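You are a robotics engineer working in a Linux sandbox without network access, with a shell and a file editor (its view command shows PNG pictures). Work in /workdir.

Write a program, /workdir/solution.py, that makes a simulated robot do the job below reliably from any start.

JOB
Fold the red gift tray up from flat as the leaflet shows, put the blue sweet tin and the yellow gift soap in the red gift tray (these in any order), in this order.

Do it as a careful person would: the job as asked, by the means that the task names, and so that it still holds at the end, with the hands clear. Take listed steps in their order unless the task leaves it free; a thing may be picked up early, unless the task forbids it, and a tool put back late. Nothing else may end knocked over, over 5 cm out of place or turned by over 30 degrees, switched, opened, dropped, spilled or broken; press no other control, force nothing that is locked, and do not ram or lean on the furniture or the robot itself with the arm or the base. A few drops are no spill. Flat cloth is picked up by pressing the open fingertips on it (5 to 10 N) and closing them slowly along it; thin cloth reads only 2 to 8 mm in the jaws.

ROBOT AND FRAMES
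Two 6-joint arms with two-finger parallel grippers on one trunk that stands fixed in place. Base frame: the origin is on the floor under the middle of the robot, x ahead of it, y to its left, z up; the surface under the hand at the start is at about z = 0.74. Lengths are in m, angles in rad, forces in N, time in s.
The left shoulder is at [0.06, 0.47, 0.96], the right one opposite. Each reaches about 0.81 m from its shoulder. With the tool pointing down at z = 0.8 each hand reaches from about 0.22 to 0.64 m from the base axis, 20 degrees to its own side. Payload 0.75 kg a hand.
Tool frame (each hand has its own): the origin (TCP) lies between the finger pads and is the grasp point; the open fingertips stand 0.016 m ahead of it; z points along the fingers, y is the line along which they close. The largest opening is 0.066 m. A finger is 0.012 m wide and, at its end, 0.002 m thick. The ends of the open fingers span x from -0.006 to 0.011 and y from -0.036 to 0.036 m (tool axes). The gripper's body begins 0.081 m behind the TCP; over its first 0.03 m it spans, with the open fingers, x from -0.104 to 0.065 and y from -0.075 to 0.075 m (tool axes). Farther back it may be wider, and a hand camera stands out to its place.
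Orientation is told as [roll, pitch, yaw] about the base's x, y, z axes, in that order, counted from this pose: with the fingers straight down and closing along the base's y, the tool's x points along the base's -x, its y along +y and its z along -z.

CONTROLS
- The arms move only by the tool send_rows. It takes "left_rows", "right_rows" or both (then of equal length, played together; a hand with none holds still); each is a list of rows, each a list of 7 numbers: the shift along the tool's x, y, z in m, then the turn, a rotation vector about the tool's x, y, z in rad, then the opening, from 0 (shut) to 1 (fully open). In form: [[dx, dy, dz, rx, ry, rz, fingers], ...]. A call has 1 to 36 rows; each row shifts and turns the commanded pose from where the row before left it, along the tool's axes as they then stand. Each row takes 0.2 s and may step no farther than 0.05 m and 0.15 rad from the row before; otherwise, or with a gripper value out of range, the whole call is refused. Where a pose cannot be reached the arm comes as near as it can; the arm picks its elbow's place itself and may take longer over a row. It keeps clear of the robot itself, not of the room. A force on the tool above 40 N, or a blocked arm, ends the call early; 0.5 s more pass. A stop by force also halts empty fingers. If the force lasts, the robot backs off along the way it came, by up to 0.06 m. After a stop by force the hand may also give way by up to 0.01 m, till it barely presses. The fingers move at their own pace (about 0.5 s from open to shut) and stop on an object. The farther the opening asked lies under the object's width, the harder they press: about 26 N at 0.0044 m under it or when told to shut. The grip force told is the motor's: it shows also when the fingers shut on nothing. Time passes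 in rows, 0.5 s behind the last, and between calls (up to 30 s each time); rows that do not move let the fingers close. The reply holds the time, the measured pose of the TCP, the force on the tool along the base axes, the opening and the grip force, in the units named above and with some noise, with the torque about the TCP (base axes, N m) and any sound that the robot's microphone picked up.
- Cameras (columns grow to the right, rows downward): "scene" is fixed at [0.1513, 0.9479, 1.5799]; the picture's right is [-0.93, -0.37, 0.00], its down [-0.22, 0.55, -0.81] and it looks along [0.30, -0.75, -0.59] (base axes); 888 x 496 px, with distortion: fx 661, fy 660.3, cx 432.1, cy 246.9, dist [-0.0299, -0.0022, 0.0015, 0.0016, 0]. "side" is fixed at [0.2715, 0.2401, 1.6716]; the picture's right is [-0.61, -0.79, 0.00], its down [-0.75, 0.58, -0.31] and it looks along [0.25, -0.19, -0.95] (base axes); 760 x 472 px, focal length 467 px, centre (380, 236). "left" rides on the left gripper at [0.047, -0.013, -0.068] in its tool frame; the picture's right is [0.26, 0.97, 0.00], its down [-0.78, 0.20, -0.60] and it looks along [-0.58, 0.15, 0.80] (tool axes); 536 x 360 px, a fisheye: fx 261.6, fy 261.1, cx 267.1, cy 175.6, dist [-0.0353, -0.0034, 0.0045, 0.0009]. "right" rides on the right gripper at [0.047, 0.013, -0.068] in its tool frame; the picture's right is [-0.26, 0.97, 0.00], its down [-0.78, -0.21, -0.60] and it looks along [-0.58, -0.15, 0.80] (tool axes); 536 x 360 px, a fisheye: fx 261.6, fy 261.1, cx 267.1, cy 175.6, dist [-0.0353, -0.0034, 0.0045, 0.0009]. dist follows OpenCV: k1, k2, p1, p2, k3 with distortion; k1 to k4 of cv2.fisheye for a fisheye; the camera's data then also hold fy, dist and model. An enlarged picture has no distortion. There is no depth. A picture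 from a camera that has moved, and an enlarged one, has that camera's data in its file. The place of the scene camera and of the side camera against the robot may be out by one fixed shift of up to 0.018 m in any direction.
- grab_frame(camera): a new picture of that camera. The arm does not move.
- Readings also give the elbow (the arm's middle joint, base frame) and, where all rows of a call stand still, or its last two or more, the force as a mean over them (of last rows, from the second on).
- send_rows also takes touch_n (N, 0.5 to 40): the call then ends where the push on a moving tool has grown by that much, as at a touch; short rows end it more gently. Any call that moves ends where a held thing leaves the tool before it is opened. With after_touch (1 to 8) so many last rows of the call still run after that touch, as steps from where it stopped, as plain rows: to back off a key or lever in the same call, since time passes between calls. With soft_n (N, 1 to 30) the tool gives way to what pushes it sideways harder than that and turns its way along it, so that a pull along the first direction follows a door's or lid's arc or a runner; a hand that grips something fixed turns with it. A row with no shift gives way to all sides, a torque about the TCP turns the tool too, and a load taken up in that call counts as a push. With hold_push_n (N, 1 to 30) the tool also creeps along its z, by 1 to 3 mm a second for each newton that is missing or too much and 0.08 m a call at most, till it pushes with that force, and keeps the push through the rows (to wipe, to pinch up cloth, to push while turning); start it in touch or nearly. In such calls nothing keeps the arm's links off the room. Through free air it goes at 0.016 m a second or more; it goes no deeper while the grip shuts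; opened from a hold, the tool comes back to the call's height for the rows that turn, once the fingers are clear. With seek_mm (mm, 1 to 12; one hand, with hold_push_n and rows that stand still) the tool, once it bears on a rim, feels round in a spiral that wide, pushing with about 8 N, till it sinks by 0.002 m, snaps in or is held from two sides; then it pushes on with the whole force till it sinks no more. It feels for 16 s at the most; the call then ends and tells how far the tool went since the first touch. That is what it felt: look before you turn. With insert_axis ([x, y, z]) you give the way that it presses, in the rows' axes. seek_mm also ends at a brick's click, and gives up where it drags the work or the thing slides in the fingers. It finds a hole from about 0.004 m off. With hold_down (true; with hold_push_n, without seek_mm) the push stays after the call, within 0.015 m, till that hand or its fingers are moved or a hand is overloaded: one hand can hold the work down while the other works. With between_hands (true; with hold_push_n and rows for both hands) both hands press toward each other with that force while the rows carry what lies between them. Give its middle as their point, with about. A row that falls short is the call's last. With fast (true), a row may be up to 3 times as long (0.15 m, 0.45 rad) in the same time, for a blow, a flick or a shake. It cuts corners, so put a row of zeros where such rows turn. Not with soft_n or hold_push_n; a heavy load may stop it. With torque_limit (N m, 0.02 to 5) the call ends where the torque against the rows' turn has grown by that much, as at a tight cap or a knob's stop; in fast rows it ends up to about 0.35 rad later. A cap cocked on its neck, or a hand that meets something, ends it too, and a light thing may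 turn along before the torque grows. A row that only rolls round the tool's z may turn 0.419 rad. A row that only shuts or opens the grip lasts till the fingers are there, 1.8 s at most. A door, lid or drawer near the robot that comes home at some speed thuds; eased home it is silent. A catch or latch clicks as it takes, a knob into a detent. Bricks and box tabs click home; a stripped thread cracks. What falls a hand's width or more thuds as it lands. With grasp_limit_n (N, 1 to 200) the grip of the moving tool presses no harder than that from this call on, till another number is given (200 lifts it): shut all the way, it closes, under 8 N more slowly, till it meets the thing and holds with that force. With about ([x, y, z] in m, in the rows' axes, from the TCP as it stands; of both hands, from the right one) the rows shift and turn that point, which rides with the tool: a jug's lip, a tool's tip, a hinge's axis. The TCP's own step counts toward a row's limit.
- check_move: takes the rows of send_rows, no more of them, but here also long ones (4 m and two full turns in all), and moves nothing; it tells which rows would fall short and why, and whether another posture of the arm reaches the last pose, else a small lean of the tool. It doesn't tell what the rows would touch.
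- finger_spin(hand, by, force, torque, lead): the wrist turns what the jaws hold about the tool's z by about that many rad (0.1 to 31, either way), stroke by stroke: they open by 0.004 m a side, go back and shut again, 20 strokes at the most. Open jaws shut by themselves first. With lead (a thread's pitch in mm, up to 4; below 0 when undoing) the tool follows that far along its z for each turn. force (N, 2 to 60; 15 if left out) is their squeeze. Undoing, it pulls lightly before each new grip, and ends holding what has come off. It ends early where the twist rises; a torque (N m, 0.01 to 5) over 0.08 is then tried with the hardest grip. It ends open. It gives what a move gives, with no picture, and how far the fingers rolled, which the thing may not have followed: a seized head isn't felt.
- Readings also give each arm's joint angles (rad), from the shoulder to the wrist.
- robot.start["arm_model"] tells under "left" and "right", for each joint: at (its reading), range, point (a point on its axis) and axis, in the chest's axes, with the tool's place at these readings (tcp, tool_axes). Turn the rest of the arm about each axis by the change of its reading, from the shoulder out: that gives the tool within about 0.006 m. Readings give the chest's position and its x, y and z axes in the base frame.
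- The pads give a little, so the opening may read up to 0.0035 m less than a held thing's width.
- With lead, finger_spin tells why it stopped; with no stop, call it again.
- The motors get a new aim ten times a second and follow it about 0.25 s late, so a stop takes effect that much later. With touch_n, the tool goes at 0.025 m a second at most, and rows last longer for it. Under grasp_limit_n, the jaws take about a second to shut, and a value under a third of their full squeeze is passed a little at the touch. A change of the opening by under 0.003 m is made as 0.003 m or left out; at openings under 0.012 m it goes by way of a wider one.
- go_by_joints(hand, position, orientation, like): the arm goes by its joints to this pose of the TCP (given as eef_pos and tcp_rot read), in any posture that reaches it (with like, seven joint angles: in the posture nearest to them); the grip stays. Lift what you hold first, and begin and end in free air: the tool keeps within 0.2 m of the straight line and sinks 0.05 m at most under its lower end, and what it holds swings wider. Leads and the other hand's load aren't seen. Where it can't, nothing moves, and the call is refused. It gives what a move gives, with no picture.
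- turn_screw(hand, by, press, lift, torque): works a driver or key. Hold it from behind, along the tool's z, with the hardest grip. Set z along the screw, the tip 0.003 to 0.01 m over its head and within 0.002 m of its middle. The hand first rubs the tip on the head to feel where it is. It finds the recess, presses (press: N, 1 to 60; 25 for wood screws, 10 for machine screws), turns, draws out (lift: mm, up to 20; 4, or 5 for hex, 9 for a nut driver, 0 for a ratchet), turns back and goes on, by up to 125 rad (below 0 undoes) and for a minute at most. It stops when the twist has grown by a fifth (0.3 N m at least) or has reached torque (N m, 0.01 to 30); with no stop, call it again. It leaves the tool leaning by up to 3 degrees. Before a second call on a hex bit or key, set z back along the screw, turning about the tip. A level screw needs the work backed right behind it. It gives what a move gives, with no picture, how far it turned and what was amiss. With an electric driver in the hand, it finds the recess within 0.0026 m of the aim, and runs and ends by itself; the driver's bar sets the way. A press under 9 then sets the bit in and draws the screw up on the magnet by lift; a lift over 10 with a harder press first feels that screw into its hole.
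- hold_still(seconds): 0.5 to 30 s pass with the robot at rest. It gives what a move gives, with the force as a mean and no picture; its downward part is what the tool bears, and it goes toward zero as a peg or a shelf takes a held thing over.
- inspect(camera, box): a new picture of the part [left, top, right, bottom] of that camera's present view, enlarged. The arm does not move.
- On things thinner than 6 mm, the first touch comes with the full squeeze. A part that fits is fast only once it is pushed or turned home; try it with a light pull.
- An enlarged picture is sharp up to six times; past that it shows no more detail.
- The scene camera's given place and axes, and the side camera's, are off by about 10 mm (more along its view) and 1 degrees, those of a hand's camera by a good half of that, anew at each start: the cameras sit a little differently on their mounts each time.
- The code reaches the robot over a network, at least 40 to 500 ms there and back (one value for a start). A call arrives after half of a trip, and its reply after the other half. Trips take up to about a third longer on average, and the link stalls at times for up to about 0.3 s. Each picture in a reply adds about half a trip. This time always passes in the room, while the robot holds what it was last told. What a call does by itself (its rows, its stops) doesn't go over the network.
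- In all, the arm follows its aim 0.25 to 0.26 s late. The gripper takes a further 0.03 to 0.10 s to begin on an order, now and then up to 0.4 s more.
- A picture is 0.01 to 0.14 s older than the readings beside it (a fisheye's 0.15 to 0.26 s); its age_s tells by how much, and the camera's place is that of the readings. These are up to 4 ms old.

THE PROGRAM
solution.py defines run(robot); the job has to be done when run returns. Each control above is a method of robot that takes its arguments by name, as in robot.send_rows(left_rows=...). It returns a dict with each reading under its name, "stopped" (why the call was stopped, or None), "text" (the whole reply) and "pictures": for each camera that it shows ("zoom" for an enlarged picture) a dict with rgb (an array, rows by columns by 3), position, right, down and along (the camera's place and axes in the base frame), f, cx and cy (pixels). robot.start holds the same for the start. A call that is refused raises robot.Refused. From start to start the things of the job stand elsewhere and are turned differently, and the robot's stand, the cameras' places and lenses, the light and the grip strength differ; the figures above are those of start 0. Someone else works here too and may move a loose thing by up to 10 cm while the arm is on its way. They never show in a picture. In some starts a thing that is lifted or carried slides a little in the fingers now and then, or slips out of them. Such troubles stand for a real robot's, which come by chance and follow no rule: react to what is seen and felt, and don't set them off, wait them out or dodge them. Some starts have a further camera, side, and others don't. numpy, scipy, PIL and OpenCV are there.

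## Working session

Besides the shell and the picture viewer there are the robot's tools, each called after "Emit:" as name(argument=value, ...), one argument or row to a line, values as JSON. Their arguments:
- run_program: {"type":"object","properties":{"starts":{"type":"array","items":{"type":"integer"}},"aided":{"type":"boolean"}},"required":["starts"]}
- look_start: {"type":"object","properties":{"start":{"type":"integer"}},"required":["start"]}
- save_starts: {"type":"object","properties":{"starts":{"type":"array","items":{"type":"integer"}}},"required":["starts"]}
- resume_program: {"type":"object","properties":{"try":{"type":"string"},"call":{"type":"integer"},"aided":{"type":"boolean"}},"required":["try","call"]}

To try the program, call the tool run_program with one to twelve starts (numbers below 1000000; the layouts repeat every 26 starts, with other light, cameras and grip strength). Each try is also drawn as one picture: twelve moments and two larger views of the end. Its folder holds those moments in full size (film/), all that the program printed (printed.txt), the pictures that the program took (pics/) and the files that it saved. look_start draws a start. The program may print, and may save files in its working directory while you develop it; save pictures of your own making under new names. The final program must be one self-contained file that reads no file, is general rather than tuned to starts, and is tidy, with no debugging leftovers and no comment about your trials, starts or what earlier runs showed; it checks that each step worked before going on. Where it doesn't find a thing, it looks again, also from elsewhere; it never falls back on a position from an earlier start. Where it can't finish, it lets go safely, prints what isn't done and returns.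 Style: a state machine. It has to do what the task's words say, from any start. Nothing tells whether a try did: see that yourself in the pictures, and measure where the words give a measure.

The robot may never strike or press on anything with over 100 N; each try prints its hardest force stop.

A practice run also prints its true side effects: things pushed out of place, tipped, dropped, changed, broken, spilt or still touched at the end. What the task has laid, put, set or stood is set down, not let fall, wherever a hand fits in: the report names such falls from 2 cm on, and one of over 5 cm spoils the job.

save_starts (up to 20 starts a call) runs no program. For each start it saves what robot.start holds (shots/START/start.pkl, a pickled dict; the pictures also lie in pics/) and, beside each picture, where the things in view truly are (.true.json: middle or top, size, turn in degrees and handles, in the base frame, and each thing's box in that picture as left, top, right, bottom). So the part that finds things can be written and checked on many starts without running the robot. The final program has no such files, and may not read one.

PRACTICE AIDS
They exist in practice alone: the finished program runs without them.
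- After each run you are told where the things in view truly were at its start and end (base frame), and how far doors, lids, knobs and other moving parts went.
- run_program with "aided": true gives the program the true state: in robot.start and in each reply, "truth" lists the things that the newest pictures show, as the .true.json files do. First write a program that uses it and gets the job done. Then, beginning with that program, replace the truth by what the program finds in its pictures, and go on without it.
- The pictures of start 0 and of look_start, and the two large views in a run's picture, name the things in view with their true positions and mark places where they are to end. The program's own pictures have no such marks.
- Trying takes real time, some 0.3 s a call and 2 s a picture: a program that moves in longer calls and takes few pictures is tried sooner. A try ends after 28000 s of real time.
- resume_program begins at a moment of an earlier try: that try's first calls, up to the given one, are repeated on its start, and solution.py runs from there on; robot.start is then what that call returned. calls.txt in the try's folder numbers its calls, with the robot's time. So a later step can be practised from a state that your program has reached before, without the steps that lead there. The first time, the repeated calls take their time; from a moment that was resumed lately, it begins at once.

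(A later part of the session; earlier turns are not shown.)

```bash
cd /workdir; cat src/c_steps.py
```

```text
# ------------------------------------------------------------------------------- poses on the tray

GRASP = 0.026                               # how far from its crease a wall is gripped
HOLD_ANGLE = 83 * DEG
NEAR_WALL_PLACE = Frame(0.445, 0.02, 0)     # leaves room for a hand between blank and robot
FAR_WALL_PLACE = Frame(0.385, -0.04, -25 * DEG)     # the far wall faces the right arm
WORK_X = 0.39


def polar(angle):
    return np.array([np.cos(angle), np.sin(angle)])


def across_wall(tray, hand, side, lean, tilt=0.0, flip=1):
    """Fingers that close across a long wall, leaning outward and tilted toward their shoulder.

    The hand's camera is toward the middle of the tray; with flip = -1 it is toward its end.
    """
    rot = pointing(-SIDE[hand] * np.sin(tilt) * tray.along - np.cos(tilt) * UP,
                   -flip * SIDE[hand] * tray.across)
    return turned(np.cross(UP, side * tray.across) * lean) @ rot


def on_wall(tray, hand, side, y, angle, tilt=0.0, flip=1, down=0.0):
    """Shut on a long wall that stands at the angle."""
    out, up = GRASP * polar(angle)
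    return Pose(tray.at(side * (WALL_HINGE + out), y, CARD / 2 + up),
                across_wall(tray, hand, side, np.pi / 2 - angle, tilt, flip), 0.0, -down * UP)


def on_ear(tray, hand, side, wall_angle, angle, flip):
    """Shut on the ear at this hand's end of a long wall, from above."""
    up = side * tray.across * np.cos(wall_angle) + UP * np.sin(wall_angle)
    inward = -side * tray.across * np.sin(wall_angle) + UP * np.cos(wall_angle)
    rot = turned(np.cross(SIDE[hand] * tray.along, inward) * angle)
    hinge = tray.at(side * WALL_HINGE, SIDE[hand] * EAR_HINGE, CARD / 2)
    return Pose(hinge + 0.028 * up + 0.036 * rot @ (SIDE[hand] * tray.along),
                pointing(-up, flip * rot @ inward))


def at_end(tray, hand, point, lean, width, inner=False, down=0.0):
    """Across this hand's end wall, with one finger at (distance from the middle, height)."""
    out = SIDE[hand] * tray.along
    return Pose(tray.at(0, SIDE[hand] * point[0], point[1]),
                pointing(-out * np.sin(lean) - UP * np.cos(lean), tray.along),
                width, -down * UP).by_finger(-out if inner else out)


def leaning_home(arm, point, lean, closing=None):
    """Fingers on a point, leaning toward their own shoulder."""
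    away = unit((point - arm.shoulder) * (1, 1, 0))
    closing = SIDE[arm.hand] * -away if closing is None else closing
    return Pose(point, turned(np.cross(away, UP) * lean) @ pointing(-UP, closing))


def lookout(hand, x=0.30, y=0.25, z=0.93):
    """Out of the way, with the camera on the middle of the table."""
    tip = np.array([x, SIDE[hand] * y, z])
    sight = (np.array([0.42, 0, 0]) - tip) * (1, 1, 0)
    return Pose(tip, turned(UP * -SIDE[hand] * 0.25) @ pointing(-UP, np.cross(UP, sight)), OPEN)


def holds_card(arm):
    return 0.0006 < arm.width < 0.004


# ------------------------------------------------------------------------------------- the job

class Job:
    """The state machine. Each state is a method that returns the next state, or that and its arguments."""

    TRIES = {'calibrate': 4, 'survey': 150, 'drag_blank': 14, 'raise_near_wall': 10}

    def __init__(self, robot):
        self.body = Body(robot)
        self.arms = self.body.arms
        self.eyes = Eyes(self.body)
        self.tray = {'x': 0.45, 'y': 0.0, 'z': 0.0, 'yaw': 0.0, **dict.fromkeys(TRAY.creases, 0.0)}
        self.gifts = {TIN.name: None, SOAP.name: None}
        self.holder = None      # the hand on the near wall, and its place along the wall
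        self.carrier = None     # the hand that has a gift
        self.tries = Counter()
        self.state = ('calibrate',)

    def run(self):
        while self.state[0] != 'done':
            self.tries[self.state] += 1
            if self.tries[self.state] > self.TRIES.get(self.state[0], 6):
                return self.give_up()
            self.step()
        print('The tray is folded, and the tin and the soap are in it.')

    def step(self):
        try:
            self.state = getattr(self, self.state[0])(*self.state[1:]) or ('survey',)
        except Trouble as trouble:
            print(f'{" ".join(self.state)}: {trouble}')
            self.let_go_safely()
            self.state = ('survey',) if self.eyes.calibrated else ('calibrate',)

    def give_up(self):
        self.let_go_safely()
        print(f'Gave up at "{" ".join(self.state)}". Not done:',
              ', '.join(' '.join(step) for step in self.open_steps()) or 'the last check')

    # ---- hands

    def park(self, hands=HANDS, **where):
        goals = {hand: lookout(hand, **where) for hand in hands}
        goals = {hand: goal for hand, goal in goals.items()
                 if norm(goal.tip - self.arms[hand].goal.tip) > 1e-6}
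        if goals:
            self.body.fly(goals, 0.11)

    def let_go(self, hand, width=0.035):
        arm = self.arms[hand]
        self.body.move({hand: arm.goal.but(force=0.0)}, dwell=0)
        self.body.grip(hand, width)
        self.body.rise([hand])
        if self.holder and self.holder[0] == hand:
            self.holder = None

    def let_go_safely(self):
        """Sets down what the hands hold, opens them and draws them back the way they point."""
        def set_down(hand, arm):
            floor = 0.012 if hand == self.carrier else GRASP
            if hand == self.carrier or holds_card(arm):
                self.body.move({hand: arm.goal.but(UP * min(0, TABLE + floor - arm.goal.tip[2]))},
                               step=0.008, touch_n=12)

        def draw_back(hand, arm):
            back = arm.goal.rot[:, 2] * -0.05 * (arm.goal.tip[2] < TABLE + 0.08)
            self.body.grip(hand, min(OPEN, max(arm.width + 0.015, 0.03)))
            self.body.move({hand: arm.goal.but(back * (0.5, 0.5, 1))}, step=0.015)

        for action in (lambda hand, arm: self.body.move({hand: arm.anchor().but(force=0.0)}),
                       set_down, draw_back, lambda hand, arm: self.body.rise([hand], 0.13),
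                       lambda hand, arm: self.park([hand])):
            for hand, arm in sorted(self.arms.items(), key=lambda item: -item[1].pose.tip[2]):
                try:
                    action(hand, arm)
                except Trouble as trouble:
                    print(f'letting go with the {hand} hand: {trouble}')
        self.holder = self.carrier = None

    def best(self, hand, choices):
        """Of several lists of poses, the one with the most room around it."""
        margins = [self.body.margin(hand, poses) for poses in choices]
        if max(margins) < 0:
            raise Trouble(f'the {hand} hand has no room for this step')
        return int(np.argmax(margins))

    # ---- looking

    def look(self):
        """Measures the tray and the gifts; where the tray is not found, again from elsewhere."""
        for where in ({}, {'x': 0.40, 'y': 0.30, 'z': 1.0}, {'x': 0.30, 'y': 0.18, 'z': 1.04}):
            free = [hand for hand in HANDS if not self.holder or hand != self.holder[0]]
            self.park(free, **where)
            views = [self.eyes.view(camera) for camera in ['scene'] + free]
            fit = self.eyes.find_tray(views, self.tray)
            if fit:
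                self.tray = fit.state
                for gift in (TIN, SOAP):
                    last = self.gifts[gift.name]
                    self.gifts[gift.name] = self.eyes.find_gift(gift, views, last) or last
                return frame_of(self.tray)
            if self.holder:
                self.let_go(self.holder[0])
        raise Trouble('the tray is not to be seen')

    def sighting_poses(self, hand, count=9):
        """Poses that show the blank to the hand's camera and tell the most about the arm's errors."""
        arm, middle = self.arms[hand], frame_of(self.tray).origin
        random, choices = np.random.default_rng(self.tries[self.state]), []
        for _ in range(6000):
            tip = random.uniform((0.3, -0.05, 0.81), (0.5, 0.25, 0.92)) * (1, SIDE[hand], 1)
            rot = turned([*random.uniform(-0.6, 0.6, 2), 0]) @ turned(UP * random.uniform(-3.2, 3.2))
            pose = Pose(tip, rot @ FINGERS_DOWN, OPEN)
            sight = unit(middle - tip - pose.rot @ (arm.camera_place - TIP))
            if (sight @ pose.rot @ arm.camera_axes[:, 2] > 0.92 and room_gap(pose) > 0.07
                    and self.body.margin(hand, [pose]) >= 0.025):
                q = arm.joints_for(pose)
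                slopes = np.stack([camera_change(arm.true_camera(q), arm.true_camera(q, arm.errors + e))
                                   for e in np.diag(ARM_DOUBT) * 1e-3], 1) * 1e3 / CAMERA_NOISE[:, None]
                choices.append((q[5], pose, slopes.T @ slopes))
                if len(choices) == 70:
                    break
        certainty, chosen = np.eye(len(ARM_DOUBT)), []
        while choices and len(chosen) < count:
            gains = [np.linalg.slogdet(certainty + choice[2])[1] for choice in choices]
            chosen.append(choices.pop(int(np.argmax(gains))))
            certainty = certainty + chosen[-1][2]
        return [pose for _, pose, _ in sorted(chosen, key=lambda choice: choice[0])]

    def calibrate(self):
        """Learns the errors of the arms and the cameras, with the flat blank as the gauge."""
        self.park(**({'x': 0.33, 'y': 0.36, 'z': 0.95} if self.tries[self.state] % 2 else {'z': 1.0}))
        views = [self.eyes.view(camera) for camera in ('scene', *HANDS)]
        rough = [TRAY.search([view], self.tray, np.arange(-85, 90, 3) * DEG) for view in views]
        fits = [TRAY.fit([view], state, {'x': 0.02, 'y': 0.02, 'yaw': 0.05})
                for view, state in zip(views, rough)]
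        found = [fit.state for fit in fits if fit.good >= 50 and fit.share > 0.8]
        if not found:
            raise Trouble('the blank is not to be seen')
        self.tray, sightings = found[0], []
        for hand in HANDS:
            for pose in self.sighting_poses(hand) + [lookout(hand)]:
                self.body.fly({hand: pose}, 0.12)
                view = self.eyes.view(hand)
                fit = TRAY.fit([view], self.tray, {}, search=54)
                if fit.good >= 40 and fit.share > 0.8:
                    sightings.append((hand, self.arms[hand].q, view, fit))
        if min(sum(s[0] == hand for s in sightings) for hand in HANDS) < 7:
            raise Trouble('the blank was seen too seldom')
        errors, self.tray, misfit = fit_arms(self.arms, sightings, self.tray)
        if misfit > 2.5:
            raise Trouble('the sightings of the blank do not agree')
        for hand, arm in self.arms.items():
            arm.errors = errors[hand]
            arm.goal = arm.true_pose(arm.q_goal).but(width=arm.goal.width)
        self.eyes.scene_nudge = TRAY.fit(views[:1], self.tray, {}, search=36).nudges[0]
        self.eyes.calibrated = True

    # ---- deciding

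    def open_steps(self):
        """What is still to do, in the leaflet's order."""
        tray, steps = self.tray, []
        for wall, step in (('near wall', 'raise_near_wall'), ('far wall', 'raise_far_wall')):
            if tray[wall] < 62 * DEG:
                steps.append((step,))
        for hand, wall in product(('right', 'left'), WALLS):
            if tray[f'{wall} {hand} ear'] < 62 * DEG and not self.end_is_locked(hand):
                steps.append(('fold_ear', hand, wall))
        for hand in HANDS:
            if tray[f'{hand} outer'] < 22 * DEG:
                steps.append(('raise_end', hand))
            if not self.end_is_locked(hand):
                steps.append(('roll_end', hand))
        return steps + [('put_in', name) for name, gift in self.gifts.items() if not self.in_tray(gift)]

    def end_is_locked(self, hand):
        """Only the tabs in their slots keep an end wall upright and its inner wall down."""
        return (self.tray[f'{hand} outer'] > 80 * DEG
                and self.tray[f'{hand} top'] + self.tray[f'{hand} inner'] > 120 * DEG)

    def in_tray(self, gift):
        return bool(gift) and np.all(
            np.abs(frame_of(self.tray).local(frame_of(gift).origin)[:2]) < (0.052, 0.082))

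    def survey(self):
        tray = self.look()
        steps = self.open_steps()
        if not steps:
            return ('done',)
        if steps[0][0] != 'put_in':
            for name, gift in self.gifts.items():
                if gift and in_the_way(gift):
                    return 'set_aside', name
        if steps[0] == ('raise_near_wall',) and self.tray['near wall'] < 55 * DEG and np.any(
                np.abs([*NEAR_WALL_PLACE.local(tray.origin)[:2], tray.yaw]) > (0.014, 0.035, 0.12)):
            return ('drag_blank',)
        return steps[0]

    # ---- the long walls

    def drag_blank(self):
        """Two fingertips press on the blank and slide it to where the near wall is raised."""
        start, end, press = frame_of(self.tray), NEAR_WALL_PLACE, 6
        paths = {}
        for hand, arm in self.arms.items():
            choices = [[leaning_home(arm, start.blend(end, share).at(x, SIDE[hand] * y, CARD), lean)
                        for share in np.linspace(0, 1, 5)]
                       for y, x, lean in product((0.18, 0.14, 0.10, 0.06), (0, -0.05, 0.05), (0.3, 0.55))]
            choices = [poses for poses in choices if poses[0].tip[0] > 0.32
                       and self.body.margin(hand, poses, lookout(OTHER[hand], y=0.4)) > 0.008]
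            if not choices:
                raise Trouble(f'the {hand} hand cannot reach the blank')
            paths[hand] = choices[0]
        self.body.fly({hand: path[0].but(UP * 0.02) for hand, path in paths.items()})
        self.body.move({hand: path[0].but(force=-press * UP) for hand, path in paths.items()}, step=0.005)
        for hand, path in paths.items():
            offset = self.arms[hand].anchor().tip - path[0].tip
            pull = 0.4 * press * unit(path[-1].tip - path[0].tip)
            paths[hand] = [pose.but(offset, force=pull - press * UP) for pose in path]
        self.body.move(paths, step=0.012, unstick=False)
        self.body.creep({hand: path[-1] for hand, path in paths.items()}, 0.025, 0.004)
        for arm in self.arms.values():
            arm.anchor()
        self.body.rise(HANDS)
        self.tray.update(x=end.origin[0], y=end.origin[1], yaw=end.yaw)

    def pinch_up_edge(self, tray, y):
        """The right hand pins the base with one finger and tips the wall's edge up with the other."""
        body, arm, out = self.body, self.arms['right'], -tray.across

        def pose(point, lean, force, finger=out):
            return Pose(point, across_wall(tray, 'right', -1, lean), OPEN, force).by_finger(finger)

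        lean, edge = 0.12, tray.at(-WALL_HINGE - WALL, y, 0)
        body.move({'right': pose(edge + 0.012 * out, lean, -6 * UP)}, step=0.005)
        edge[2] = arm.pose.finger(out)[2]
        pushed = pose(edge - 0.005 * out, lean, -5 * UP - 3 * out)
        body.move({'right': pushed}, step=0.003)
< truncated lines 306-318 >
...  turn=0.01, dwell=0, rest=False)
        return Frame(*(tray.origin + out * ((arm.pose.finger(out) - edge) @ out))[:2], tray.yaw)

    def raise_near_wall(self):
        body, tray, angle = self.body, frame_of(self.tray), max(self.tray['near wall'], 0)
        out, y, lean = -tray.across, 0.076, min(np.pi / 4, np.pi / 2 - angle)

        def hook(reach, at_angle, force=0.0):
            far, up = reach * polar(max(at_angle, angle - 0.1))
            return Pose(tray.at(-WALL_HINGE - far, y, up), across_wall(tray, 'left', -1, lean, flip=-1),
                        0.026, force).by_finger(out)

        if self.holder:
            self.let_go(self.holder[0])
            self.park()
        if angle < 8 * DEG:
            hover = Pose(tray.at(-WALL_HINGE - WALL - 0.012, -y, 0.02),
                         across_wall(tray, 'right', -1, 0.12), OPEN).by_finger(out)
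            body.fly({'right': hover, 'left': hook(WALL + 0.008, 0).but(UP * 0.015)}, 0.08)
            tray = self.pinch_up_edge(tray, -y)
            body.move({'left': hook(WALL + 0.006, 0, -3 * UP)}, step=0.005)
            under = hook(WALL - 0.008, 0, -2 * UP - 2 * out)
            under = under.but(UP * (self.arms['left'].pose.tip - under.tip)[2])
            body.move({'left': under}, step=0.003)
            body.creep({'left': under}, 0.005, 0.004)
            body.grip('right', OPEN)
        else:
            pin = Pose(tray.at(-0.03, -y, CARD), across_wall(tray, 'right', -1, 0, 0.3))
            body.fly({'right': pin.but(UP * 0.02), 'left': hook(WALL + 0.015, 0.05)}, 0.09)
            body.move({'right': pin.but(force=-12 * UP)}, step=0.005)
        clamp = on_wall(tray, 'left', -1, y, np.pi / 2 - lean, flip=-1)
        body.move({'left': [hook(0.043, 15 * DEG), hook(0.037, 27 * DEG), hook(GRASP, 41 * DEG),
                            clamp.but(width=0.005)]}, step=0.005)
        body.grip('left', 0)
        self.arms['right'].anchor()
        body.rise(['right'], 0.08)
        if not holds_card(self.arms['left']):
            raise Trouble('the near wall is not in the fingers')
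        self.park(['right'])
        self.crease_wall('left', 'near wall', y, 0, tray, np.pi / 2 - lean, Frame(WORK_X, 0.0, 0))

    def crease_wall(self, hand, wall, y, tilt, tray, angle, place):
        """Stands the gripped wall up and holds it well past upright, since card springs back."""
        def pose(tray, angle, down=4):
            return on_wall(tray, hand, WALLS[wall], y, angle, tilt, -1, down)

        self.body.move({hand: [pose(tray, a) for a in np.linspace(angle, np.pi / 2, 4)]
                        + [pose(place, np.pi / 2, 2)]
                        + [pose(place, a * DEG) for a in (102, 115, 128)]})
        self.body.wait(14)
        self.body.move({hand: [pose(place, a * DEG, 2) for a in (112, 96, 80)]})
        self.let_go(hand)
        self.tray.update({'x': place.origin[0], 'y': place.origin[1], 'yaw': place.yaw, wall: 76 * DEG})

    def hold(self, hand, place, flip=1):
        """Grips the near wall on the hand's side, slides the tray to the place, and looks again."""
        body = self.body
        if self.holder and self.holder[:2] != (hand, flip):
            self.let_go(self.holder[0])
            self.look()
        tray = frame_of(self.tray)
        if not self.holder:
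            y = SIDE[hand] * (0.035 if self.tray[f'{hand} outer'] > 22 * DEG
                              and not self.end_is_locked(hand) else 0.055)
            self.holder = hand, flip, y
            body.fly({hand: self.holding(tray, down=0).but(width=0.04)}, 0.09)
            body.grip(hand, 0)
        if not holds_card(self.arms[hand]):
            raise Trouble('the near wall is not in the fingers')
        if norm(place.origin - tray.origin) < 0.015 and abs(place.yaw - tray.yaw) < 0.07:
            place = tray
        body.move({hand: [self.holding(tray.blend(place, share), down=1) for share in (0, 0.5, 1)]
                   + [self.holding(place)]}, step=0.012, turn=0.06)
        if place is tray:
            return tray
        self.tray.update(x=place.origin[0], y=place.origin[1], yaw=place.yaw)
        tray = self.look()
        if not self.holder:
            raise Trouble('the tray had to be let go')
        return tray

    def holding(self, tray, angle=HOLD_ANGLE, down=6):
        hand, flip, y = self.holder
        return on_wall(tray, hand, -1, y, angle, 0.3, flip, down)

    def raise_far_wall(self):
        """The left hand tips the tray back; the right one reaches under the far wall and grips it."""
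        body, tray = self.body, self.hold('left', FAR_WALL_PLACE, -1)
        y, tilt, angle = -0.06, 0.2, max(self.tray['far wall'], 0)
        flat, lean = angle < 25 * DEG, min(0.6, np.pi / 2 - angle)

        def hook(reach, tipped, sunk=0.0):
            far, up = 2 * WALL_HINGE * polar(tipped * flat) + reach * polar(tipped * flat + angle)
            return Pose(tray.at(far - WALL_HINGE, y, max(up - sunk, 0.008)),
                        across_wall(tray, 'right', 1, lean, tilt, -1), 0.045).by_finger(tray.across)

        def clamped(tipped):
            raised = np.subtract(polar(tipped * flat), (1, 0)) * 2 * WALL_HINGE
            return on_wall(tray, 'right', 1, y, np.pi / 2 - lean, tilt, -1).but(tray.axes @ (raised[0], 0, raised[1]))

        body.fly({'right': hook(WALL + 0.022, 0, 0.006)}, 0.09)
        if flat:
            body.move({'left': self.holding(tray, self.tray['near wall'] - 16 * DEG, 1)}, turn=0.06)
        body.move({'right': [hook(0.042, 0, 0.004), hook(0.041, 12 * DEG), hook(0.038, 24 * DEG),
                             hook(GRASP, 28 * DEG), clamped(23 * DEG).but(width=0.005)]}, step=0.008)
        body.grip('right', 0)
        if not holds_card(self.arms['right']):
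            raise Trouble('the far wall is not in the fingers')
        body.move({'right': [clamped(12 * DEG), clamped(0)], 'left': [self.holding(tray)] * 2}, step=0.01)
        self.let_go('left')
        self.park(['left'])
        self.crease_wall('right', 'far wall', y, tilt, tray, np.pi / 2 - lean, Frame(WORK_X, -0.04, -0.2))

    # ---- the ears and the ends

    def fold_ear(self, hand, wall):
        body, ear = self.body, f'{wall} {hand} ear'
        tray = self.hold(OTHER[hand], Frame(WORK_X, SIDE[hand] * 0.04, 0))
        stands = HOLD_ANGLE if wall == 'near wall' else np.clip(self.tray[wall] + 0.07, 1.3, 1.55)
        sweeps = [[on_ear(tray, hand, WALLS[wall], stands, angle, flip)
                   for angle in np.linspace(self.tray[ear], 150 * DEG, 9)] for flip in (1, -1)]
        choice = self.best(hand, sweeps)
        body.fly({hand: sweeps[choice][0].but(width=0.04)}, 0.09)
        body.grip(hand, 0)
        if not holds_card(self.arms[hand]):
            raise Trouble('the ear is not in the fingers')
        body.move({hand: sweeps[choice]}, turn=0.14)
        body.wait(12)
        body.move({hand: [on_ear(tray, hand, WALLS[wall], stands, angle * DEG, (1, -1)[choice])
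                          for angle in (130, 110, 88)]}, turn=0.14)
        self.let_go(hand, 0.028)
        self.tray[ear] = 86 * DEG

    def raise_end(self, hand):
        """With the tray lifted, one finger goes under the end flap and stands it up."""
        body, holder = self.body, OTHER[hand]
        tray = self.hold(holder, Frame(WORK_X, SIDE[hand] * 0.02, 0))

        def under(angle, reach=0.082):
            return at_end(tray, hand, (END_HINGE, 0) + reach * polar(angle * DEG), 0.8, OPEN)

        body.fly({hand: at_end(tray, hand, (FLAP_EDGE + 0.025, 0.012), 0.8, OPEN)}, 0.09)
        body.move({holder: self.holding(tray, self.tray['near wall'] - 0.08, 0).but(UP * 0.042)}, step=0.01)
        body.move({hand: under(8)}, step=0.01)
        body.move({holder: self.holding(tray, 88 * DEG, 14)}, step=0.01)
        body.move({hand: [under(angle) for angle in (15, 30, 45, 60, 75, 88)]}, step=0.012)
        body.wait(10)
        body.move({hand: [under(70), under(50), under(35), under(35, 0.15)]})
        self.tray[f'{hand} outer'] = 45 * DEG

    def roll_end(self, hand):
        """One finger backs the end wall; the other rolls the inner wall over and seats its tabs."""
        body, holder = self.body, OTHER[hand]
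        tray = self.hold(holder, Frame(WORK_X, SIDE[hand] * 0.02, 0))
        outer = self.tray[f'{hand} outer']
        inner = outer + self.tray[f'{hand} top'] + self.tray[f'{hand} inner']

        def rolling(outer, inner, off=0.0):
            rim = (END_HINGE, 0) + 0.054 * polar(outer)
            roller = (rim + np.interp(inner / DEG, (170, 250), (0.04, 0.034)) * polar(inner)
                      + (0.003 + off) * polar(inner - np.pi / 2))
            span = roller - (rim - 0.032 * polar(outer) + 0.001 * polar(outer - np.pi / 2))
            return at_end(tray, hand, roller, min(np.arctan2(span[1], -span[0]), 58 * DEG),
                          min(norm(span), OPEN), inner=True)

        def astride(height, lean, width, down=0):
            return at_end(tray, hand, (END_HINGE + 0.001, height), lean, width, down=down)

        body.move({holder: self.holding(tray, 88 * DEG, 14)})
        body.fly({hand: rolling(outer, inner, 0.035)}, 0.09)
        stages = [(70, 85)] + [(90, angle) for angle in (115, 140, 165, 190, 210, 230)]
        body.move({hand: [rolling(outer, inner)] + [rolling(a * DEG, b * DEG) for a, b in stages
                                                    if b * DEG > inner + 0.1]}, step=0.006, turn=0.05)
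        body.move({hand: [astride(0.018, 0, 0.028), astride(0.006, 0, 0.028),
                          astride(0.013, -0.1, 0.028)]}, step=0.004)
        for width in (0.018, 0.012):
            body.move({hand: astride(0.013, -0.1, width)}, step=0.002)
        body.move({hand: astride(0.013, -0.1, 0.007).but(width=0)}, step=0.002, grasp_limit_n=3)
        body.wait(2)
        body.move({hand: astride(0.009, -0.1, 0.007, 16).but(width=0)}, step=0.002)
        body.wait(3)
        self.let_go(hand, 0.03)
        self.tray.update({f'{hand} {part}': 90 * DEG for part in ('outer', 'top', 'inner')})

    # ---- the gifts

    def grasping(self, hand, gift, place, closing):
        """The open hand around a gift, leaning no more than its reach asks for."""
        arm, point = self.arms[hand], place + UP * 0.012
        far = norm((point - arm.shoulder)[:2])
        lean = np.clip(max((far - 0.53) * 5, (point[0] - 0.56) * 5), 0, 0.55)
        choices = [leaning_home(arm, point, lean, way * closing).but(width=OPEN) for way in (1, -1)]
        choices.sort(key=lambda pose: pose.rot[:, 0] @ (point - arm.shoulder))
        return choices[self.best(hand, [[above(pose, 0.1), pose.but(tip=point * (0, 1, 1) + AHEAD * min(point[0], 0.5))]
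                                        for pose in choices])]

    def pick_up(self, gift):
        """Finds the gift, looks at it from close by until it stays put, and grips it."""
        body, name = self.body, gift.name
        if self.holder:
            self.let_go(self.holder[0])
            self.park()
        for hand, x in product(HANDS, (0.3, 0.45)):
            if not self.gifts[name]:
                body.fly({hand: Pose(np.array([x, SIDE[hand] * 0.3, 1.0]), FINGERS_DOWN, OPEN)})
                self.gifts[name] = self.eyes.find_gift(gift, [self.eyes.view(c) for c in ('scene', hand)])
                self.park([hand])
        if not self.gifts[name]:
            raise Trouble(f'the {name} is not to be seen')
        hand = 'left' if self.gifts[name]['y'] > 0 else 'right'

        def grasp():
            place = frame_of(self.gifts[name])
            closing = place.along if gift is SOAP else np.cross(UP, place.origin - self.arms[hand].shoulder)
            return self.grasping(hand, gift, place.origin, closing)

        pose = grasp()
        body.fly({hand: pose.but(UP * 0.09 + 0.06 * pose.rot[:, 0] * (1, 1, 0))})
        views = [self.eyes.view(camera) for camera in (hand, 'scene')]
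        self.gifts[name] = self.eyes.find_gift(gift, views, self.gifts[name])
        if not self.gifts[name]:
            raise Trouble(f'the {name} is no longer where it was')
        pose = grasp()
        body.fly({hand: pose.but(UP * 0.055)}, 0.067)
        now = self.eyes.find_gift(gift, [self.eyes.view(c) for c in (hand, 'scene')], self.gifts[name])
        if now and norm(frame_of(now).origin - frame_of(self.gifts[name]).origin) > 0.01:
            self.gifts[name] = now
            raise Trouble(f'the {name} has moved')
        body.move({hand: pose}, step=0.01)
        body.grip(hand, 0.035, 12)
        body.wait(0.5)
        if not 0.044 < self.arms[hand].width < 0.06:
            raise Trouble(f'the {name} is not in the fingers')
        self.carrier = hand
        self.arms[hand].anchor()
        return hand

    def carry(self, hand, gift, place, closing, height):
        """Takes the held gift to the place, as low as may be, and sets it down there."""
        body, arm = self.body, self.arms[hand]
        goal = self.grasping(hand, gift, place, closing).but(width=arm.goal.width)
        self.gifts[gift.name] = None
        body.fly({hand: above(goal, height)}, height)
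        if body.lost_hold or arm.width < 0.042:
            self.carrier = None
            raise Trouble(f'the {gift.name} slipped out')
        body.move({hand: goal.but(force=-3 * UP)}, step=0.008)
        arm.anchor()
        self.let_go(hand, OPEN)
        self.carrier = None

    def set_aside(self, name):
        gift = TIN if name == TIN.name else SOAP
        hand, edges = self.pick_up(gift), TRAY.marks(TRAY.corners(self.tray))
        others = [frame_of(state).origin for key, state in self.gifts.items() if state and key != name]
        spots = [np.array([x, SIDE[hand] * y, TABLE])
                 for x, y in ((0.52, 0.335), (0.56, 0.335), (0.50, 0.34), (0.60, 0.335), (0.47, 0.33))]
        spot = max(spots, key=lambda spot: min(0.05, cKDTree(edges).query(spot)[0],
                                               *[norm(spot - other) - 0.05 for other in others]))
        self.carry(hand, gift, spot, LEFT, 0.03 if self.tray['near wall'] < 0.2 else 0.08)

    def put_in(self, name):
        gift = TIN if name == TIN.name else SOAP
        if self.holder:
            self.let_go(self.holder[0])
            self.look()
        hand = self.pick_up(gift)
        fit = self.eyes.find_tray([self.eyes.view(c) for c in ('scene', OTHER[hand])], self.tray)
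        if not fit:
            raise Trouble('the tray is not to be seen')
        self.tray, tray = fit.state, frame_of(fit.state)
        taken = [tray.local(frame_of(state).origin)[1] for key, state in self.gifts.items()
                 if key != name and self.in_tray(state)]
        side = -np.sign(taken[0]) if taken else SIDE[hand]
        self.carry(hand, gift, tray.at(0, side * 0.044, CARD), tray.across, 0.085)


def in_the_way(gift):
    x, y = gift['x'], abs(gift['y'])
    return not (y > 0.30 and x > 0.46 or x > 0.63 or y > 0.43)
```

```bash
cd /workdir; sed -n 300,322p src/c_steps.py; cat src/dev.py; cat src/b2_cal.py
```

```text
        lean, edge = 0.12, tray.at(-WALL_HINGE - WALL, y, 0)
        body.move({'right': pose(edge + 0.012 * out, lean, -6 * UP)}, step=0.005)
        edge[2] = arm.pose.finger(out)[2]
        pushed = pose(edge - 0.005 * out, lean, -5 * UP - 3 * out)
        body.move({'right': pushed}, step=0.003)
        body.creep({'right': pushed}, 0.012)
        foot, load = arm.pose.finger(out), -21 * UP - 5 * out
        arm.anchor()
        body.move({'right': pose(foot, lean, load)})
        while lean > -0.1 and (lean > 0.1 or np.cross(out, UP) @ arm.torque > 0.1):
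            lean -= 0.02
            body.move({'right': pose(foot, lean, load)}, turn=0.01, dwell=0, rest=False)
        pivot = arm.goal.finger(-out)
        body.move({'right': pose(foot, lean + 0.03, load)}, turn=0.01, dwell=0, rest=False)
        arm.goal = arm.goal.but(width=0.05)
        body.move({'right': arm.goal}, dwell=3, rest=False, unstick=False, grasp_limit_n=3)
        body.move({'right': pose(pivot, lean - 0.09, load, -out).but(width=0.05)},
                  turn=0.01, dwell=0, rest=False)
        return Frame(*(tray.origin + out * ((arm.pose.finger(out) - edge) @ out))[:2], tray.yaw)

    def raise_near_wall(self):
        body, tray, angle = self.body, frame_of(self.tray), max(self.tray['near wall'], 0)


# ======== development harness ========
import pickle, builtins, io, os, traceback, time
np.set_printoptions(precision=3, suppress=True, linewidth=200)
_log=open('log.txt','w'); DEV={'n':0,'truth':[],'S':{},'t':0,'pic':0}
def print(*a): builtins.print(*a,file=_log,flush=True)
_call=Body.call
def call(self,control,**k):
    r=_call(self,control,**k); DEV['n']+=1; DEV['t']=r.get('time_s',DEV['t'])
    if 'left_eef_pos' in r: DEV['last']={a:v for a,v in r.items() if a not in('pictures','truth')}
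    if r.get('truth'): DEV['truth']=list({x['name']:x for x in DEV['truth']+r['truth']}.values())
    STD=('time_s','left_','right_','left joints allow','right joints allow','chest ','stops so far')
    ex=[l for l in r['text'].split('\n') if l and not l.startswith(STD)]
    if ex and control!='grab_frame': print('   EXTRA',DEV['n'],[('LOST' if 'held thing' in x and 'click' not in x else x[:150]) for x in ex])
    return r
Body.call=call
def true_tray():
    t=[x for x in DEV['truth'] if x['name']=='red gift tray']
    if not t: return None
    t=t[0]; a=np.radians(t['yaw']); fl=np.sin(a)<0; S=dict(x=t['centre'][0],y=t['centre'][1],z=t['centre'][2]-0.741,yaw=a%np.pi-np.pi/2,tilt=t['tilt'])
    for x in DEV['truth']:
        if 'now' in x and 'tray' in x['name']:
            mp={'left':'left' if fl else 'right','right':'right' if fl else 'left','front':'near wall' if fl else 'far wall','back':'far wall' if fl else 'near wall'}
            w=[mp.get(k,k) for k in x['name'].split()[3:] if k!='wall']
            S[f'{w[1]} {w[0]} ear' if w[-1]=='ear' else ' '.join(w)]=x['now']*DEG
    return S
AB={'near wall':'N','far wall':'F','near wall left ear':'LN','far wall left ear':'LF','near wall right ear':'RN','far wall right ear':'RF',**{f'{h} {p}':h[0].upper()+p[0] for h in HANDS for p in('outer','top','inner')}}
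def brief(S): return f"({S['x']*1000:.0f},{S['y']*1000:.0f},{S['yaw']/DEG:.0f}"+(f" z{S['z']*1000:.0f}/{S['tilt']}" if S.get('tilt',0)>0 or S['z']>0.0015 else '')+') '+' '.join(f'{a}{S[k]/DEG:.0f}' for k,a in AB.items() if abs(S.get(k,0))>2.5*DEG)
def tag(): return f"[{DEV['n']} {DEV['t']:.0f}s]"
_move=Body.move; _grip=Body.grip
def trace(self,hands,what):
    f=sys._getframe(2)
    while f.f_code.co_name in('fly','creep','rise','park','let_go','<lambda>'): what=f.f_code.co_name; f=f.f_back
    S=true_tray(); T=frame_of(S or DEV['job'].tray); v=lambda x,k=1000:','.join(f'{c*k:.0f}' for c in x)
    o=f"  .{DEV['n']} {f.f_code.co_name}:{f.f_lineno} {what} {brief(S) if S else ''}"
    for h in hands:
        a=self.arms[h]; o+=f" |{h[0]} {v(T.local(a.pose.tip))} e{v((a.pose.tip-a.goal.tip)@T.axes)} F{v(DEV['last'][h+'_contact_force']@T.axes,1)} w{a.width*1000:.1f}"
    s={h:a.solid(a.pose,a.q) for h,a in self.arms.items()}; g=arm_gap(s['left'],s['right'])
    print(o+(f' GAP{g*1000:.0f}' if g<0.015 else ''))
import sys
def move(self,paths,*a,**k):
    try: _move(self,paths,*a,**k)
    finally: trace(self,list(paths),'')
def grip(self,hand,*a,**k):
    r=_grip(self,hand,*a,**k); trace(self,[hand],'grip'); return r
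Body.move=move; Body.grip=grip
_ft=Eyes.find_tray
def find_tray(views,expected):
    t=time.process_time(); f=_ft(views,expected); S=true_tray(); DEV['pic']+=1
    print(tag(),'SEEN',f'{brief(f.state)} g{f.good} {f.share:.2f}' if f else None,' TRUE',brief(S) if S else '')
    pickle.dump(([({**v.lens,'rgb':cv2.imencode('.png',v.lens['rgb'])[1]},v.place,v.axes,v.doubt) for v in views],expected,f and f.state,S,DEV['truth']),open(f"look{DEV['n']:04d}.pkl",'wb'))
    return f
Eyes.find_tray=staticmethod(find_tray)
_fg=Eyes.find_gift
def find_gift(shape,views,last=None):
    s=_fg(shape,views,last); t=[x for x in DEV['truth'] if x['name']==shape.name]
    e=np.array([s['x'],s['y']])-t[0]['centre'][:2] if s and t else None
    if sys._getframe(1).f_code.co_name!='look' or (e is not None and norm(e)>0.012) or not s: print('   gift',shape.colour,s and f"{s['x']:.3f} {s['y']:.3f}",'err',e is not None and (e*1000).round())
    return s
Eyes.find_gift=staticmethod(find_gift)
_fa=fit_arms
def fit_arms(arms,sightings,tray):
    e,t,m=_fa(arms,sightings,tray); print('CAL',len(sightings),f'misfit {m:.2f}',*[f"{h[0]} {(e[h][:6]/DEG).round(1)} {(e[h][6:12]*1000).round()}" for h in HANDS]); return e,t,m
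class _P(pickle.Pickler):
    def persistent_id(self,o):
        if o is DEV['robot']: return 'robot'
        if isinstance(o,type) and o.__name__ in('Job','Body','Arm','Eyes','Pose','Frame'): return o.__name__
class _U(pickle.Unpickler):
    def persistent_load(self,k): return DEV['robot'] if k=='robot' else globals()[k]
class _Stop(Exception): pass
_step=Job.step
def step(self):
    b=io.BytesIO(); _P(b).dump((self,DEV['truth'],DEV.get('last'))); DEV['S'][DEV['n']]=b.getvalue(); pickle.dump(DEV['S'],open('states.pkl','wb'))
    if self.state[0]!='survey': print(tag(),'STATE',*self.state)
    if STOP(self): raise _Stop
    _step(self)
Job.step=step
def run(robot):
    DEV['robot']=robot
    try:
        if RESUME:
            DEV['S']={k:v for k,v in pickle.load(open(f'/workdir/runs/{RESUME[0]}/states.pkl','rb')).items() if k<=RESUME[1]}; DEV['n']=RESUME[1]
            job,DEV['truth'],DEV['last']=_U(io.BytesIO(DEV['S'][RESUME[1]])).load(); job.tries[job.state]-=1
        else:
            pickle.dump(robot.start,open('start.pkl','wb')); DEV['truth']=robot.start.get('truth',[]); job=Job(robot)
        DEV['job']=job; job.run()
    except _Stop: print('stopped')
    except Exception: print(traceback.format_exc()[-900:])
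    S=true_tray(); print(tag(),'END',brief(S) if S else '')
RESUME=None; STOP=lambda job:False
# --------------------------------------------------------------------------------- calibration

ARM_DOUBT = np.repeat([0.04, 0.04, 0.005, 0.005, 0.008], 3)     # as Arm.errors
CAMERA_NOISE = np.repeat([0.0008, 0.002], 3)                    # of one sighting: m, rad


def camera_change(before, after):
    return np.r_[after[0] - before[0], cv2.Rodrigues(after[1] @ before[1].T)[0].ravel()]


def fit_arms(arms, sightings, tray):
    """Each arm's errors and the blank's place that explain where the cameras saw it from."""
    middle = frame_of(tray).origin
    doubts = np.r_[ARM_DOUBT, ARM_DOUBT, 0.02, 0.02, 0.03]
    weights = [np.linalg.cholesky(np.linalg.inv(
        0.3 * np.linalg.inv(fit.certainty) + np.diag((CAMERA_NOISE / 2) ** 2))).T
        for _, _, _, fit in sightings]

    def unpack(values):
        values = values * doubts
        return {'left': values[:15], 'right': values[15:30]}, values[30:]

    def misses(values):
        errors, (x, y, yaw) = unpack(values)
        back, result = turned(-yaw * UP), []
        for (hand, q, view, fit), weight in zip(sightings, weights):
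            place, axes = arms[hand].true_camera(q, errors[hand])
            seen = middle + back @ (place - middle - (x, y, 0)), back @ axes
            result.append(weight @ (camera_change((view.place, view.axes), seen) - fit.nudges[0]))
        return np.concatenate(result + [values])

    solution = least_squares(misses, np.zeros(len(doubts)), loss='soft_l1', f_scale=2.5, max_nfev=25)
    errors, (x, y, yaw) = unpack(solution.x)
    tray = {**tray, 'x': tray['x'] + x, 'y': tray['y'] + y, 'yaw': tray['yaw'] + yaw}
    return errors, tray, np.sqrt(np.mean(solution.fun ** 2))
```

```bash
cd /workdir; grep -v '^  \.' runs/053_start0/log.txt | cut -c1-260 | head -40; ls runs/053_start0 runs/053_start0/film
```

```text
[0 0s] STATE calibrate
CAL 19 misfit 1.18 l [ 0.1  0.2 -0.3 -0.2 -0.6 -2.4] [-0.  1. -2.  8. -8. -5.] r [-1.1 -0.3 -0.1  3.   0.4  1.5] [ 0. -1. -2. -6.  2.  2.]
[48 103s] SEEN (486,42,-29)  g540 0.99  TRUE (483,43,-28) 
[48 103s] STATE set_aside yellow gift soap
   gift yellow 0.570 -0.244 err [ 3. -2.]
   gift yellow 0.568 -0.243 err [ 1. -1.]
[66 131s] SEEN (486,42,-29)  g537 0.99  TRUE (483,43,-28) 
[66 131s] STATE drag_blank
[75 154s] SEEN (444,25,-8)  g523 1.00  TRUE (441,25,-7) 
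[75 154s] STATE drag_blank
[84 175s] SEEN (434,21,-4)  g520 1.00  TRUE (431,21,-4) 
[84 175s] STATE raise_near_wall
raise_near_wall: the near wall is not in the fingers
[119 240s] SEEN (465,7,-12)  g522 0.99  TRUE (463,8,-11) 
[119 240s] STATE drag_blank
[127 261s] SEEN (419,22,-10)  g523 0.99  TRUE (417,22,-9) 
[127 261s] STATE drag_blank
[135 282s] SEEN (420,22,-9)  g525 0.99  TRUE (418,22,-9) 
[135 282s] STATE drag_blank
[143 304s] SEEN (422,21,-8)  g526 0.99  TRUE (420,22,-7) 
[143 304s] STATE drag_blank
[151 324s] SEEN (423,21,-7)  g519 0.98  TRUE (421,22,-7) 
[151 324s] STATE drag_blank
[159 343s] SEEN (425,21,-7)  g522 0.99  TRUE (423,21,-6) 
[159 343s] STATE drag_blank
[167 364s] SEEN (429,20,-6)  g516 1.00  TRUE (426,21,-5) 
[167 364s] STATE drag_blank
[175 384s] SEEN (429,21,-5)  g517 1.00  TRUE (427,21,-5) 
[175 384s] STATE drag_blank
[183 404s] SEEN (430,20,-5)  g515 1.00  TRUE (427,21,-5) 
[183 404s] STATE drag_blank
[191 424s] SEEN (432,20,-5)  g512 1.00  TRUE (429,21,-4) 
[191 424s] STATE raise_near_wall
raise_near_wall: the near wall is not in the fingers
[224 487s] SEEN (465,5,-13)  g520 0.99  TRUE (462,7,-13) N5
[224 487s] STATE drag_blank
[232 507s] SEEN (426,22,-8)  g518 0.99  TRUE (423,23,-8) N5
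[232 507s] STATE drag_blank
[240 528s] SEEN (426,22,-7)  g520 0.99  TRUE (423,23,-6) N5
[240 528s] STATE drag_blank
runs/053_start0:
calls.txt
film
film.png
log.txt
look0048.pkl
look0066.pkl
look0075.pkl
look0084.pkl
look0119.pkl
look0127.pkl
look0135.pkl
look0143.pkl
look0151.pkl
look0159.pkl
look0167.pkl
look0175.pkl
look0183.pkl
look0191.pkl
look0224.pkl
look0232.pkl
look0240.pkl
look0248.pkl
pics
printed.txt
solution.py
start.pkl
states.pkl

runs/053_start0/film:
00_0s.png
01_45s.png
02_89s.png
03_109s.png
04_148s.png
05_197s.png
06_261s.png
07_324s.png
08_384s.png
09_447s.png
10_507s.png
11_566s.png
```

```bash
cd /workdir; sed -n '/^\[66 131s\] STATE/,/^\[135 /p' runs/053_start0/log.txt | cut -c1-200
```

```text
[66 131s] STATE drag_blank
  .67 drag_blank:1068 fly (483,43,-28)  |l 6,181,19 e-0,0,-2 F-2,-1,-0 w0.0 |r -0,-180,23 e-0,-0,2 F1,1,-1 w0.0
  .68 drag_blank:1069  (483,43,-28)  |l 3,181,1 e-3,0,-1 F-9,2,5 w0.0 |r -1,-181,1 e-1,-1,-0 F-2,-7,5 w0.0
  .69 drag_blank:1074  (441,25,-7)  |l -18,176,1 e2,1,-0 F12,-1,6 w0.0 |r 24,-189,2 e-1,-5,1 F-8,-8,4 w0.0
  .70 drag_blank:1075 creep (441,25,-7)  |l -18,176,1 e3,2,-0 F13,-0,6 w0.0 |r 27,-187,2 e0,-8,1 F-8,-9,5 w0.0
  .71 drag_blank:1078 rise (441,25,-7)  |l -21,177,97 e-2,1,-3 F-0,1,-6 w0.0 |r 26,-187,98 e-1,-0,-2 F-2,-1,-6 w0.0
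  .72 look:946 park (441,25,-7)  |l -167,207,189 e0,1,-1 F1,-1,-3 w65.8 |r -105,-289,191 e2,1,1 F2,3,-1 w65.7
[75 154s] SEEN (444,25,-8)  g523 1.00  TRUE (441,25,-7) 
[75 154s] STATE drag_blank
  .76 drag_blank:1068 fly (441,25,-7)  |l 4,178,23 e-1,-1,2 F-5,1,0 w0.0 |r -0,-180,23 e-1,-0,1 F2,1,-1 w0.0
  .77 drag_blank:1069  (441,25,-7)  |l 4,180,0 e-1,0,-1 F2,1,4 w0.0 |r -1,-182,2 e-2,-2,-0 F-1,-2,9 w0.0
  .78 drag_blank:1074  (431,21,-4)  |l 1,180,1 e1,-0,0 F6,0,6 w0.0 |r 24,-186,2 e-1,-4,0 F-6,-5,4 w0.0
  .79 drag_blank:1075 creep (431,21,-4)  |l 1,180,1 e2,-1,0 F11,-2,6 w0.0 |r 27,-183,2 e1,-6,0 F-8,-9,5 w0.0
  .80 drag_blank:1078 rise (431,21,-4)  |l -0,180,98 e-1,0,-2 F0,-0,-7 w0.0 |r 25,-183,98 e-2,-0,-2 F-1,-1,-5 w0.0
  .81 look:946 park (431,21,-4)  |l -145,219,190 e2,-0,0 F2,-2,-2 w66.0 |r -109,-279,191 e3,0,1 F3,4,-0 w65.8
[84 175s] SEEN (434,21,-4)  g520 1.00  TRUE (431,21,-4) 
[84 175s] STATE raise_near_wall
  .85 raise_near_wall:1123 fly (431,21,-4)  |r -98,-76,23 e2,-0,-1 F-0,2,0 w65.8 |l -119,76,26 e-0,-1,2 F-1,1,0 w25.0
  .86 pinch_up_edge:1089  (431,21,-4)  |r -99,-77,3 e1,-1,-1 F-0,-1,8 w65.5
  .87 pinch_up_edge:1092  (437,21,-2)  |r -89,-75,3 e3,-2,0 F-3,-3,8 w65.8
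  .88 pinch_up_edge:1093 creep (439,21,-2)  |r -89,-75,3 e8,-4,0 F1,3,7 w65.8
  .89 pinch_up_edge:1093 creep (439,21,-2)  |r -89,-75,3 e12,-5,0 F4,5,6 w65.5
  .90 pinch_up_edge:1093 creep (439,21,-2)  |r -89,-75,3 e15,-7,0 F4,1,7 w65.3
  .91 pinch_up_edge:1093 creep (439,21,-2)  |r -89,-75,3 e15,-7,0 F5,1,6 w65.3
  .92 pinch_up_edge:1096  (439,21,-2)  |r -88,-75,3 e0,-1,-0 F-8,-2,20 w66.0
  .93 pinch_up_edge:1099  (439,21,-2)  |r -88,-76,2 e0,-1,0 F-12,-8,26 w66.0
  .94 pinch_up_edge:1099  (439,21,-2)  |r -88,-75,1 e1,-0,-0 F-13,-9,27 w66.0
  .95 pinch_up_edge:1099  (439,21,-2)  |r -88,-75,1 e0,-0,-0 F-13,-10,27 w66.0
  .96 pinch_up_edge:1099  (439,21,-2)  |r -88,-75,-0 e1,-0,-0 F-13,-10,27 w66.0
  .97 pinch_up_edge:1099  (439,21,-2)  |r -88,-75,-0 e1,-0,0 F-17,-11,27 w65.7
  .98 pinch_up_edge:1101  (440,21,-2)  |r -88,-76,0 e2,-1,-0 F0,10,18 w66.0
  .99 pinch_up_edge:1103  (440,21,-2)  |r -90,-76,-0 e-0,-1,-0 F-10,-6,21 w63.0
  .100 pinch_up_edge:1104  (440,22,-1) N7 |r -90,-75,3 e1,-1,1 F-17,-11,26 w62.4
  .101 raise_near_wall:1125  (440,22,-1) N7 |l -112,80,10 e-3,-1,1 F-4,3,4 w24.9
  .102 raise_near_wall:1128  (445,19,-4) N7 |l -107,76,10 e-2,-2,0 F-4,1,0 w25.2
  .103 raise_near_wall:1130 grip (448,18,-4) N6 |r -91,-76,3 e5,-0,0 F-6,1,29 w64.0
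  .104 raise_near_wall:1136  (462,9,-12)  |l -115,70,20 e1,-1,1 F-0,-1,-2 w5.4
  .105 raise_near_wall:1138 grip (462,9,-12)  |l -116,70,20 e1,-1,1 F2,-3,-1 w0.0
  .106 raise_near_wall:1140 rise (463,8,-11)  |r -93,-82,75 e-1,-2,-5 F-1,-2,-5 w66.0
raise_near_wall: the near wall is not in the fingers
  .107 let_go_safely:928 <lambda> (463,8,-11)  |r -93,-81,72 e0,0,-3 F3,6,-1 w66.0
  .108 let_go_safely:928 <lambda> (463,8,-11)  |l -116,73,20 e0,0,-0 F-1,0,-1 w0.0
  .109 draw_back:920 grip (463,8,-11)  |r -93,-81,72 e0,0,-3 F2,5,-0 w66.0
  .110 draw_back:921  (463,8,-11)  |r -92,-82,120 e-0,-1,-5 F2,3,-0 w66.0
  .111 draw_back:920 grip (463,8,-11)  |l -115,73,21 e0,-0,0 F-1,1,-1 w30.0
  .112 draw_back:921  (463,8,-11)  |l -133,72,56 e0,1,-0 F1,-1,-3 w30.0
  .113 let_go_safely:928 <lambda> (463,8,-11)  |r -92,-83,126 e-1,-1,-4 F0,0,-5 w66.0
  .114 let_go_safely:928 <lambda> (463,8,-11)  |l -133,73,131 e-0,2,1 F0,1,-6 w30.0
  .115 let_go_safely:928 <lambda> (463,8,-11)  |l -204,206,191 e2,-1,1 F4,-4,-1 w65.7
  .116 let_go_safely:928 <lambda> (463,8,-11)  |r -111,-284,191 e-0,0,1 F5,7,0 w66.0
[119 240s] SEEN (465,7,-12)  g522 0.99  TRUE (463,8,-11) 
[119 240s] STATE drag_blank
  .120 drag_blank:1068 fly (463,8,-11)  |l 5,179,23 e0,-1,2 F2,-0,-1 w0.0 |r -2,-180,21 e-2,0,-1 F0,-1,1 w0.0
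  .121 drag_blank:1069  (463,8,-11)  |l 4,179,0 e-1,-1,-1 F1,1,7 w0.0 |r -2,-181,1 e-2,-0,-0 F-0,-3,6 w0.0
  .122 drag_blank:1074  (417,22,-9)  |l 1,180,1 e2,0,0 F12,-4,7 w0.0 |r 51,-177,3 e-3,-1,2 F-7,-8,3 w0.0
  .123 drag_blank:1078 rise (417,22,-9)  |l -0,181,96 e-1,1,-4 F-0,1,-7 w0.0 |r 48,-177,98 e-3,-0,-2 F-1,-2,-5 w0.0
  .124 look:946 park (417,22,-9)  |l -150,206,190 e1,-1,0 F5,-3,0 w65.7 |r -71,-286,191 e2,1,1 F4,5,1 w65.8
[127 261s] SEEN (419,22,-10)  g523 0.99  TRUE (417,22,-9) 
[127 261s] STATE drag_blank
  .128 drag_blank:1068 fly (417,22,-9)  |l 4,180,25 e-1,-1,3 F-4,2,-1 w0.0 |r -2,-178,24 e-2,2,2 F-3,-3,-0 w0.0
  .129 drag_blank:1069  (418,22,-10)  |l -1,181,1 e-1,0,-1 F-0,0,9 w0.0 |r -1,-181,1 e-3,-1,-0 F-2,-4,10 w0.0
  .130 drag_blank:1074  (418,22,-9)  |l -0,181,1 e2,0,0 F13,-2,6 w0.0 |r 51,-178,2 e-1,-2,1 F-8,-8,4 w0.0
  .131 drag_blank:1078 rise (418,22,-9)  |l -2,182,97 e-1,1,-3 F-0,-1,-5 w0.0 |r 50,-178,97 e-1,0,-3 F-1,-1,-6 w0.0
  .132 look:946 park (418,22,-9)  |l -151,206,190 e1,-0,-0 F4,-2,-1 w65.8 |r -73,-286,191 e1,2,1 F2,1,-1 w65.7
[135 282s] SEEN (420,22,-9)  g525 0.99  TRUE (418,22,-9) 
```

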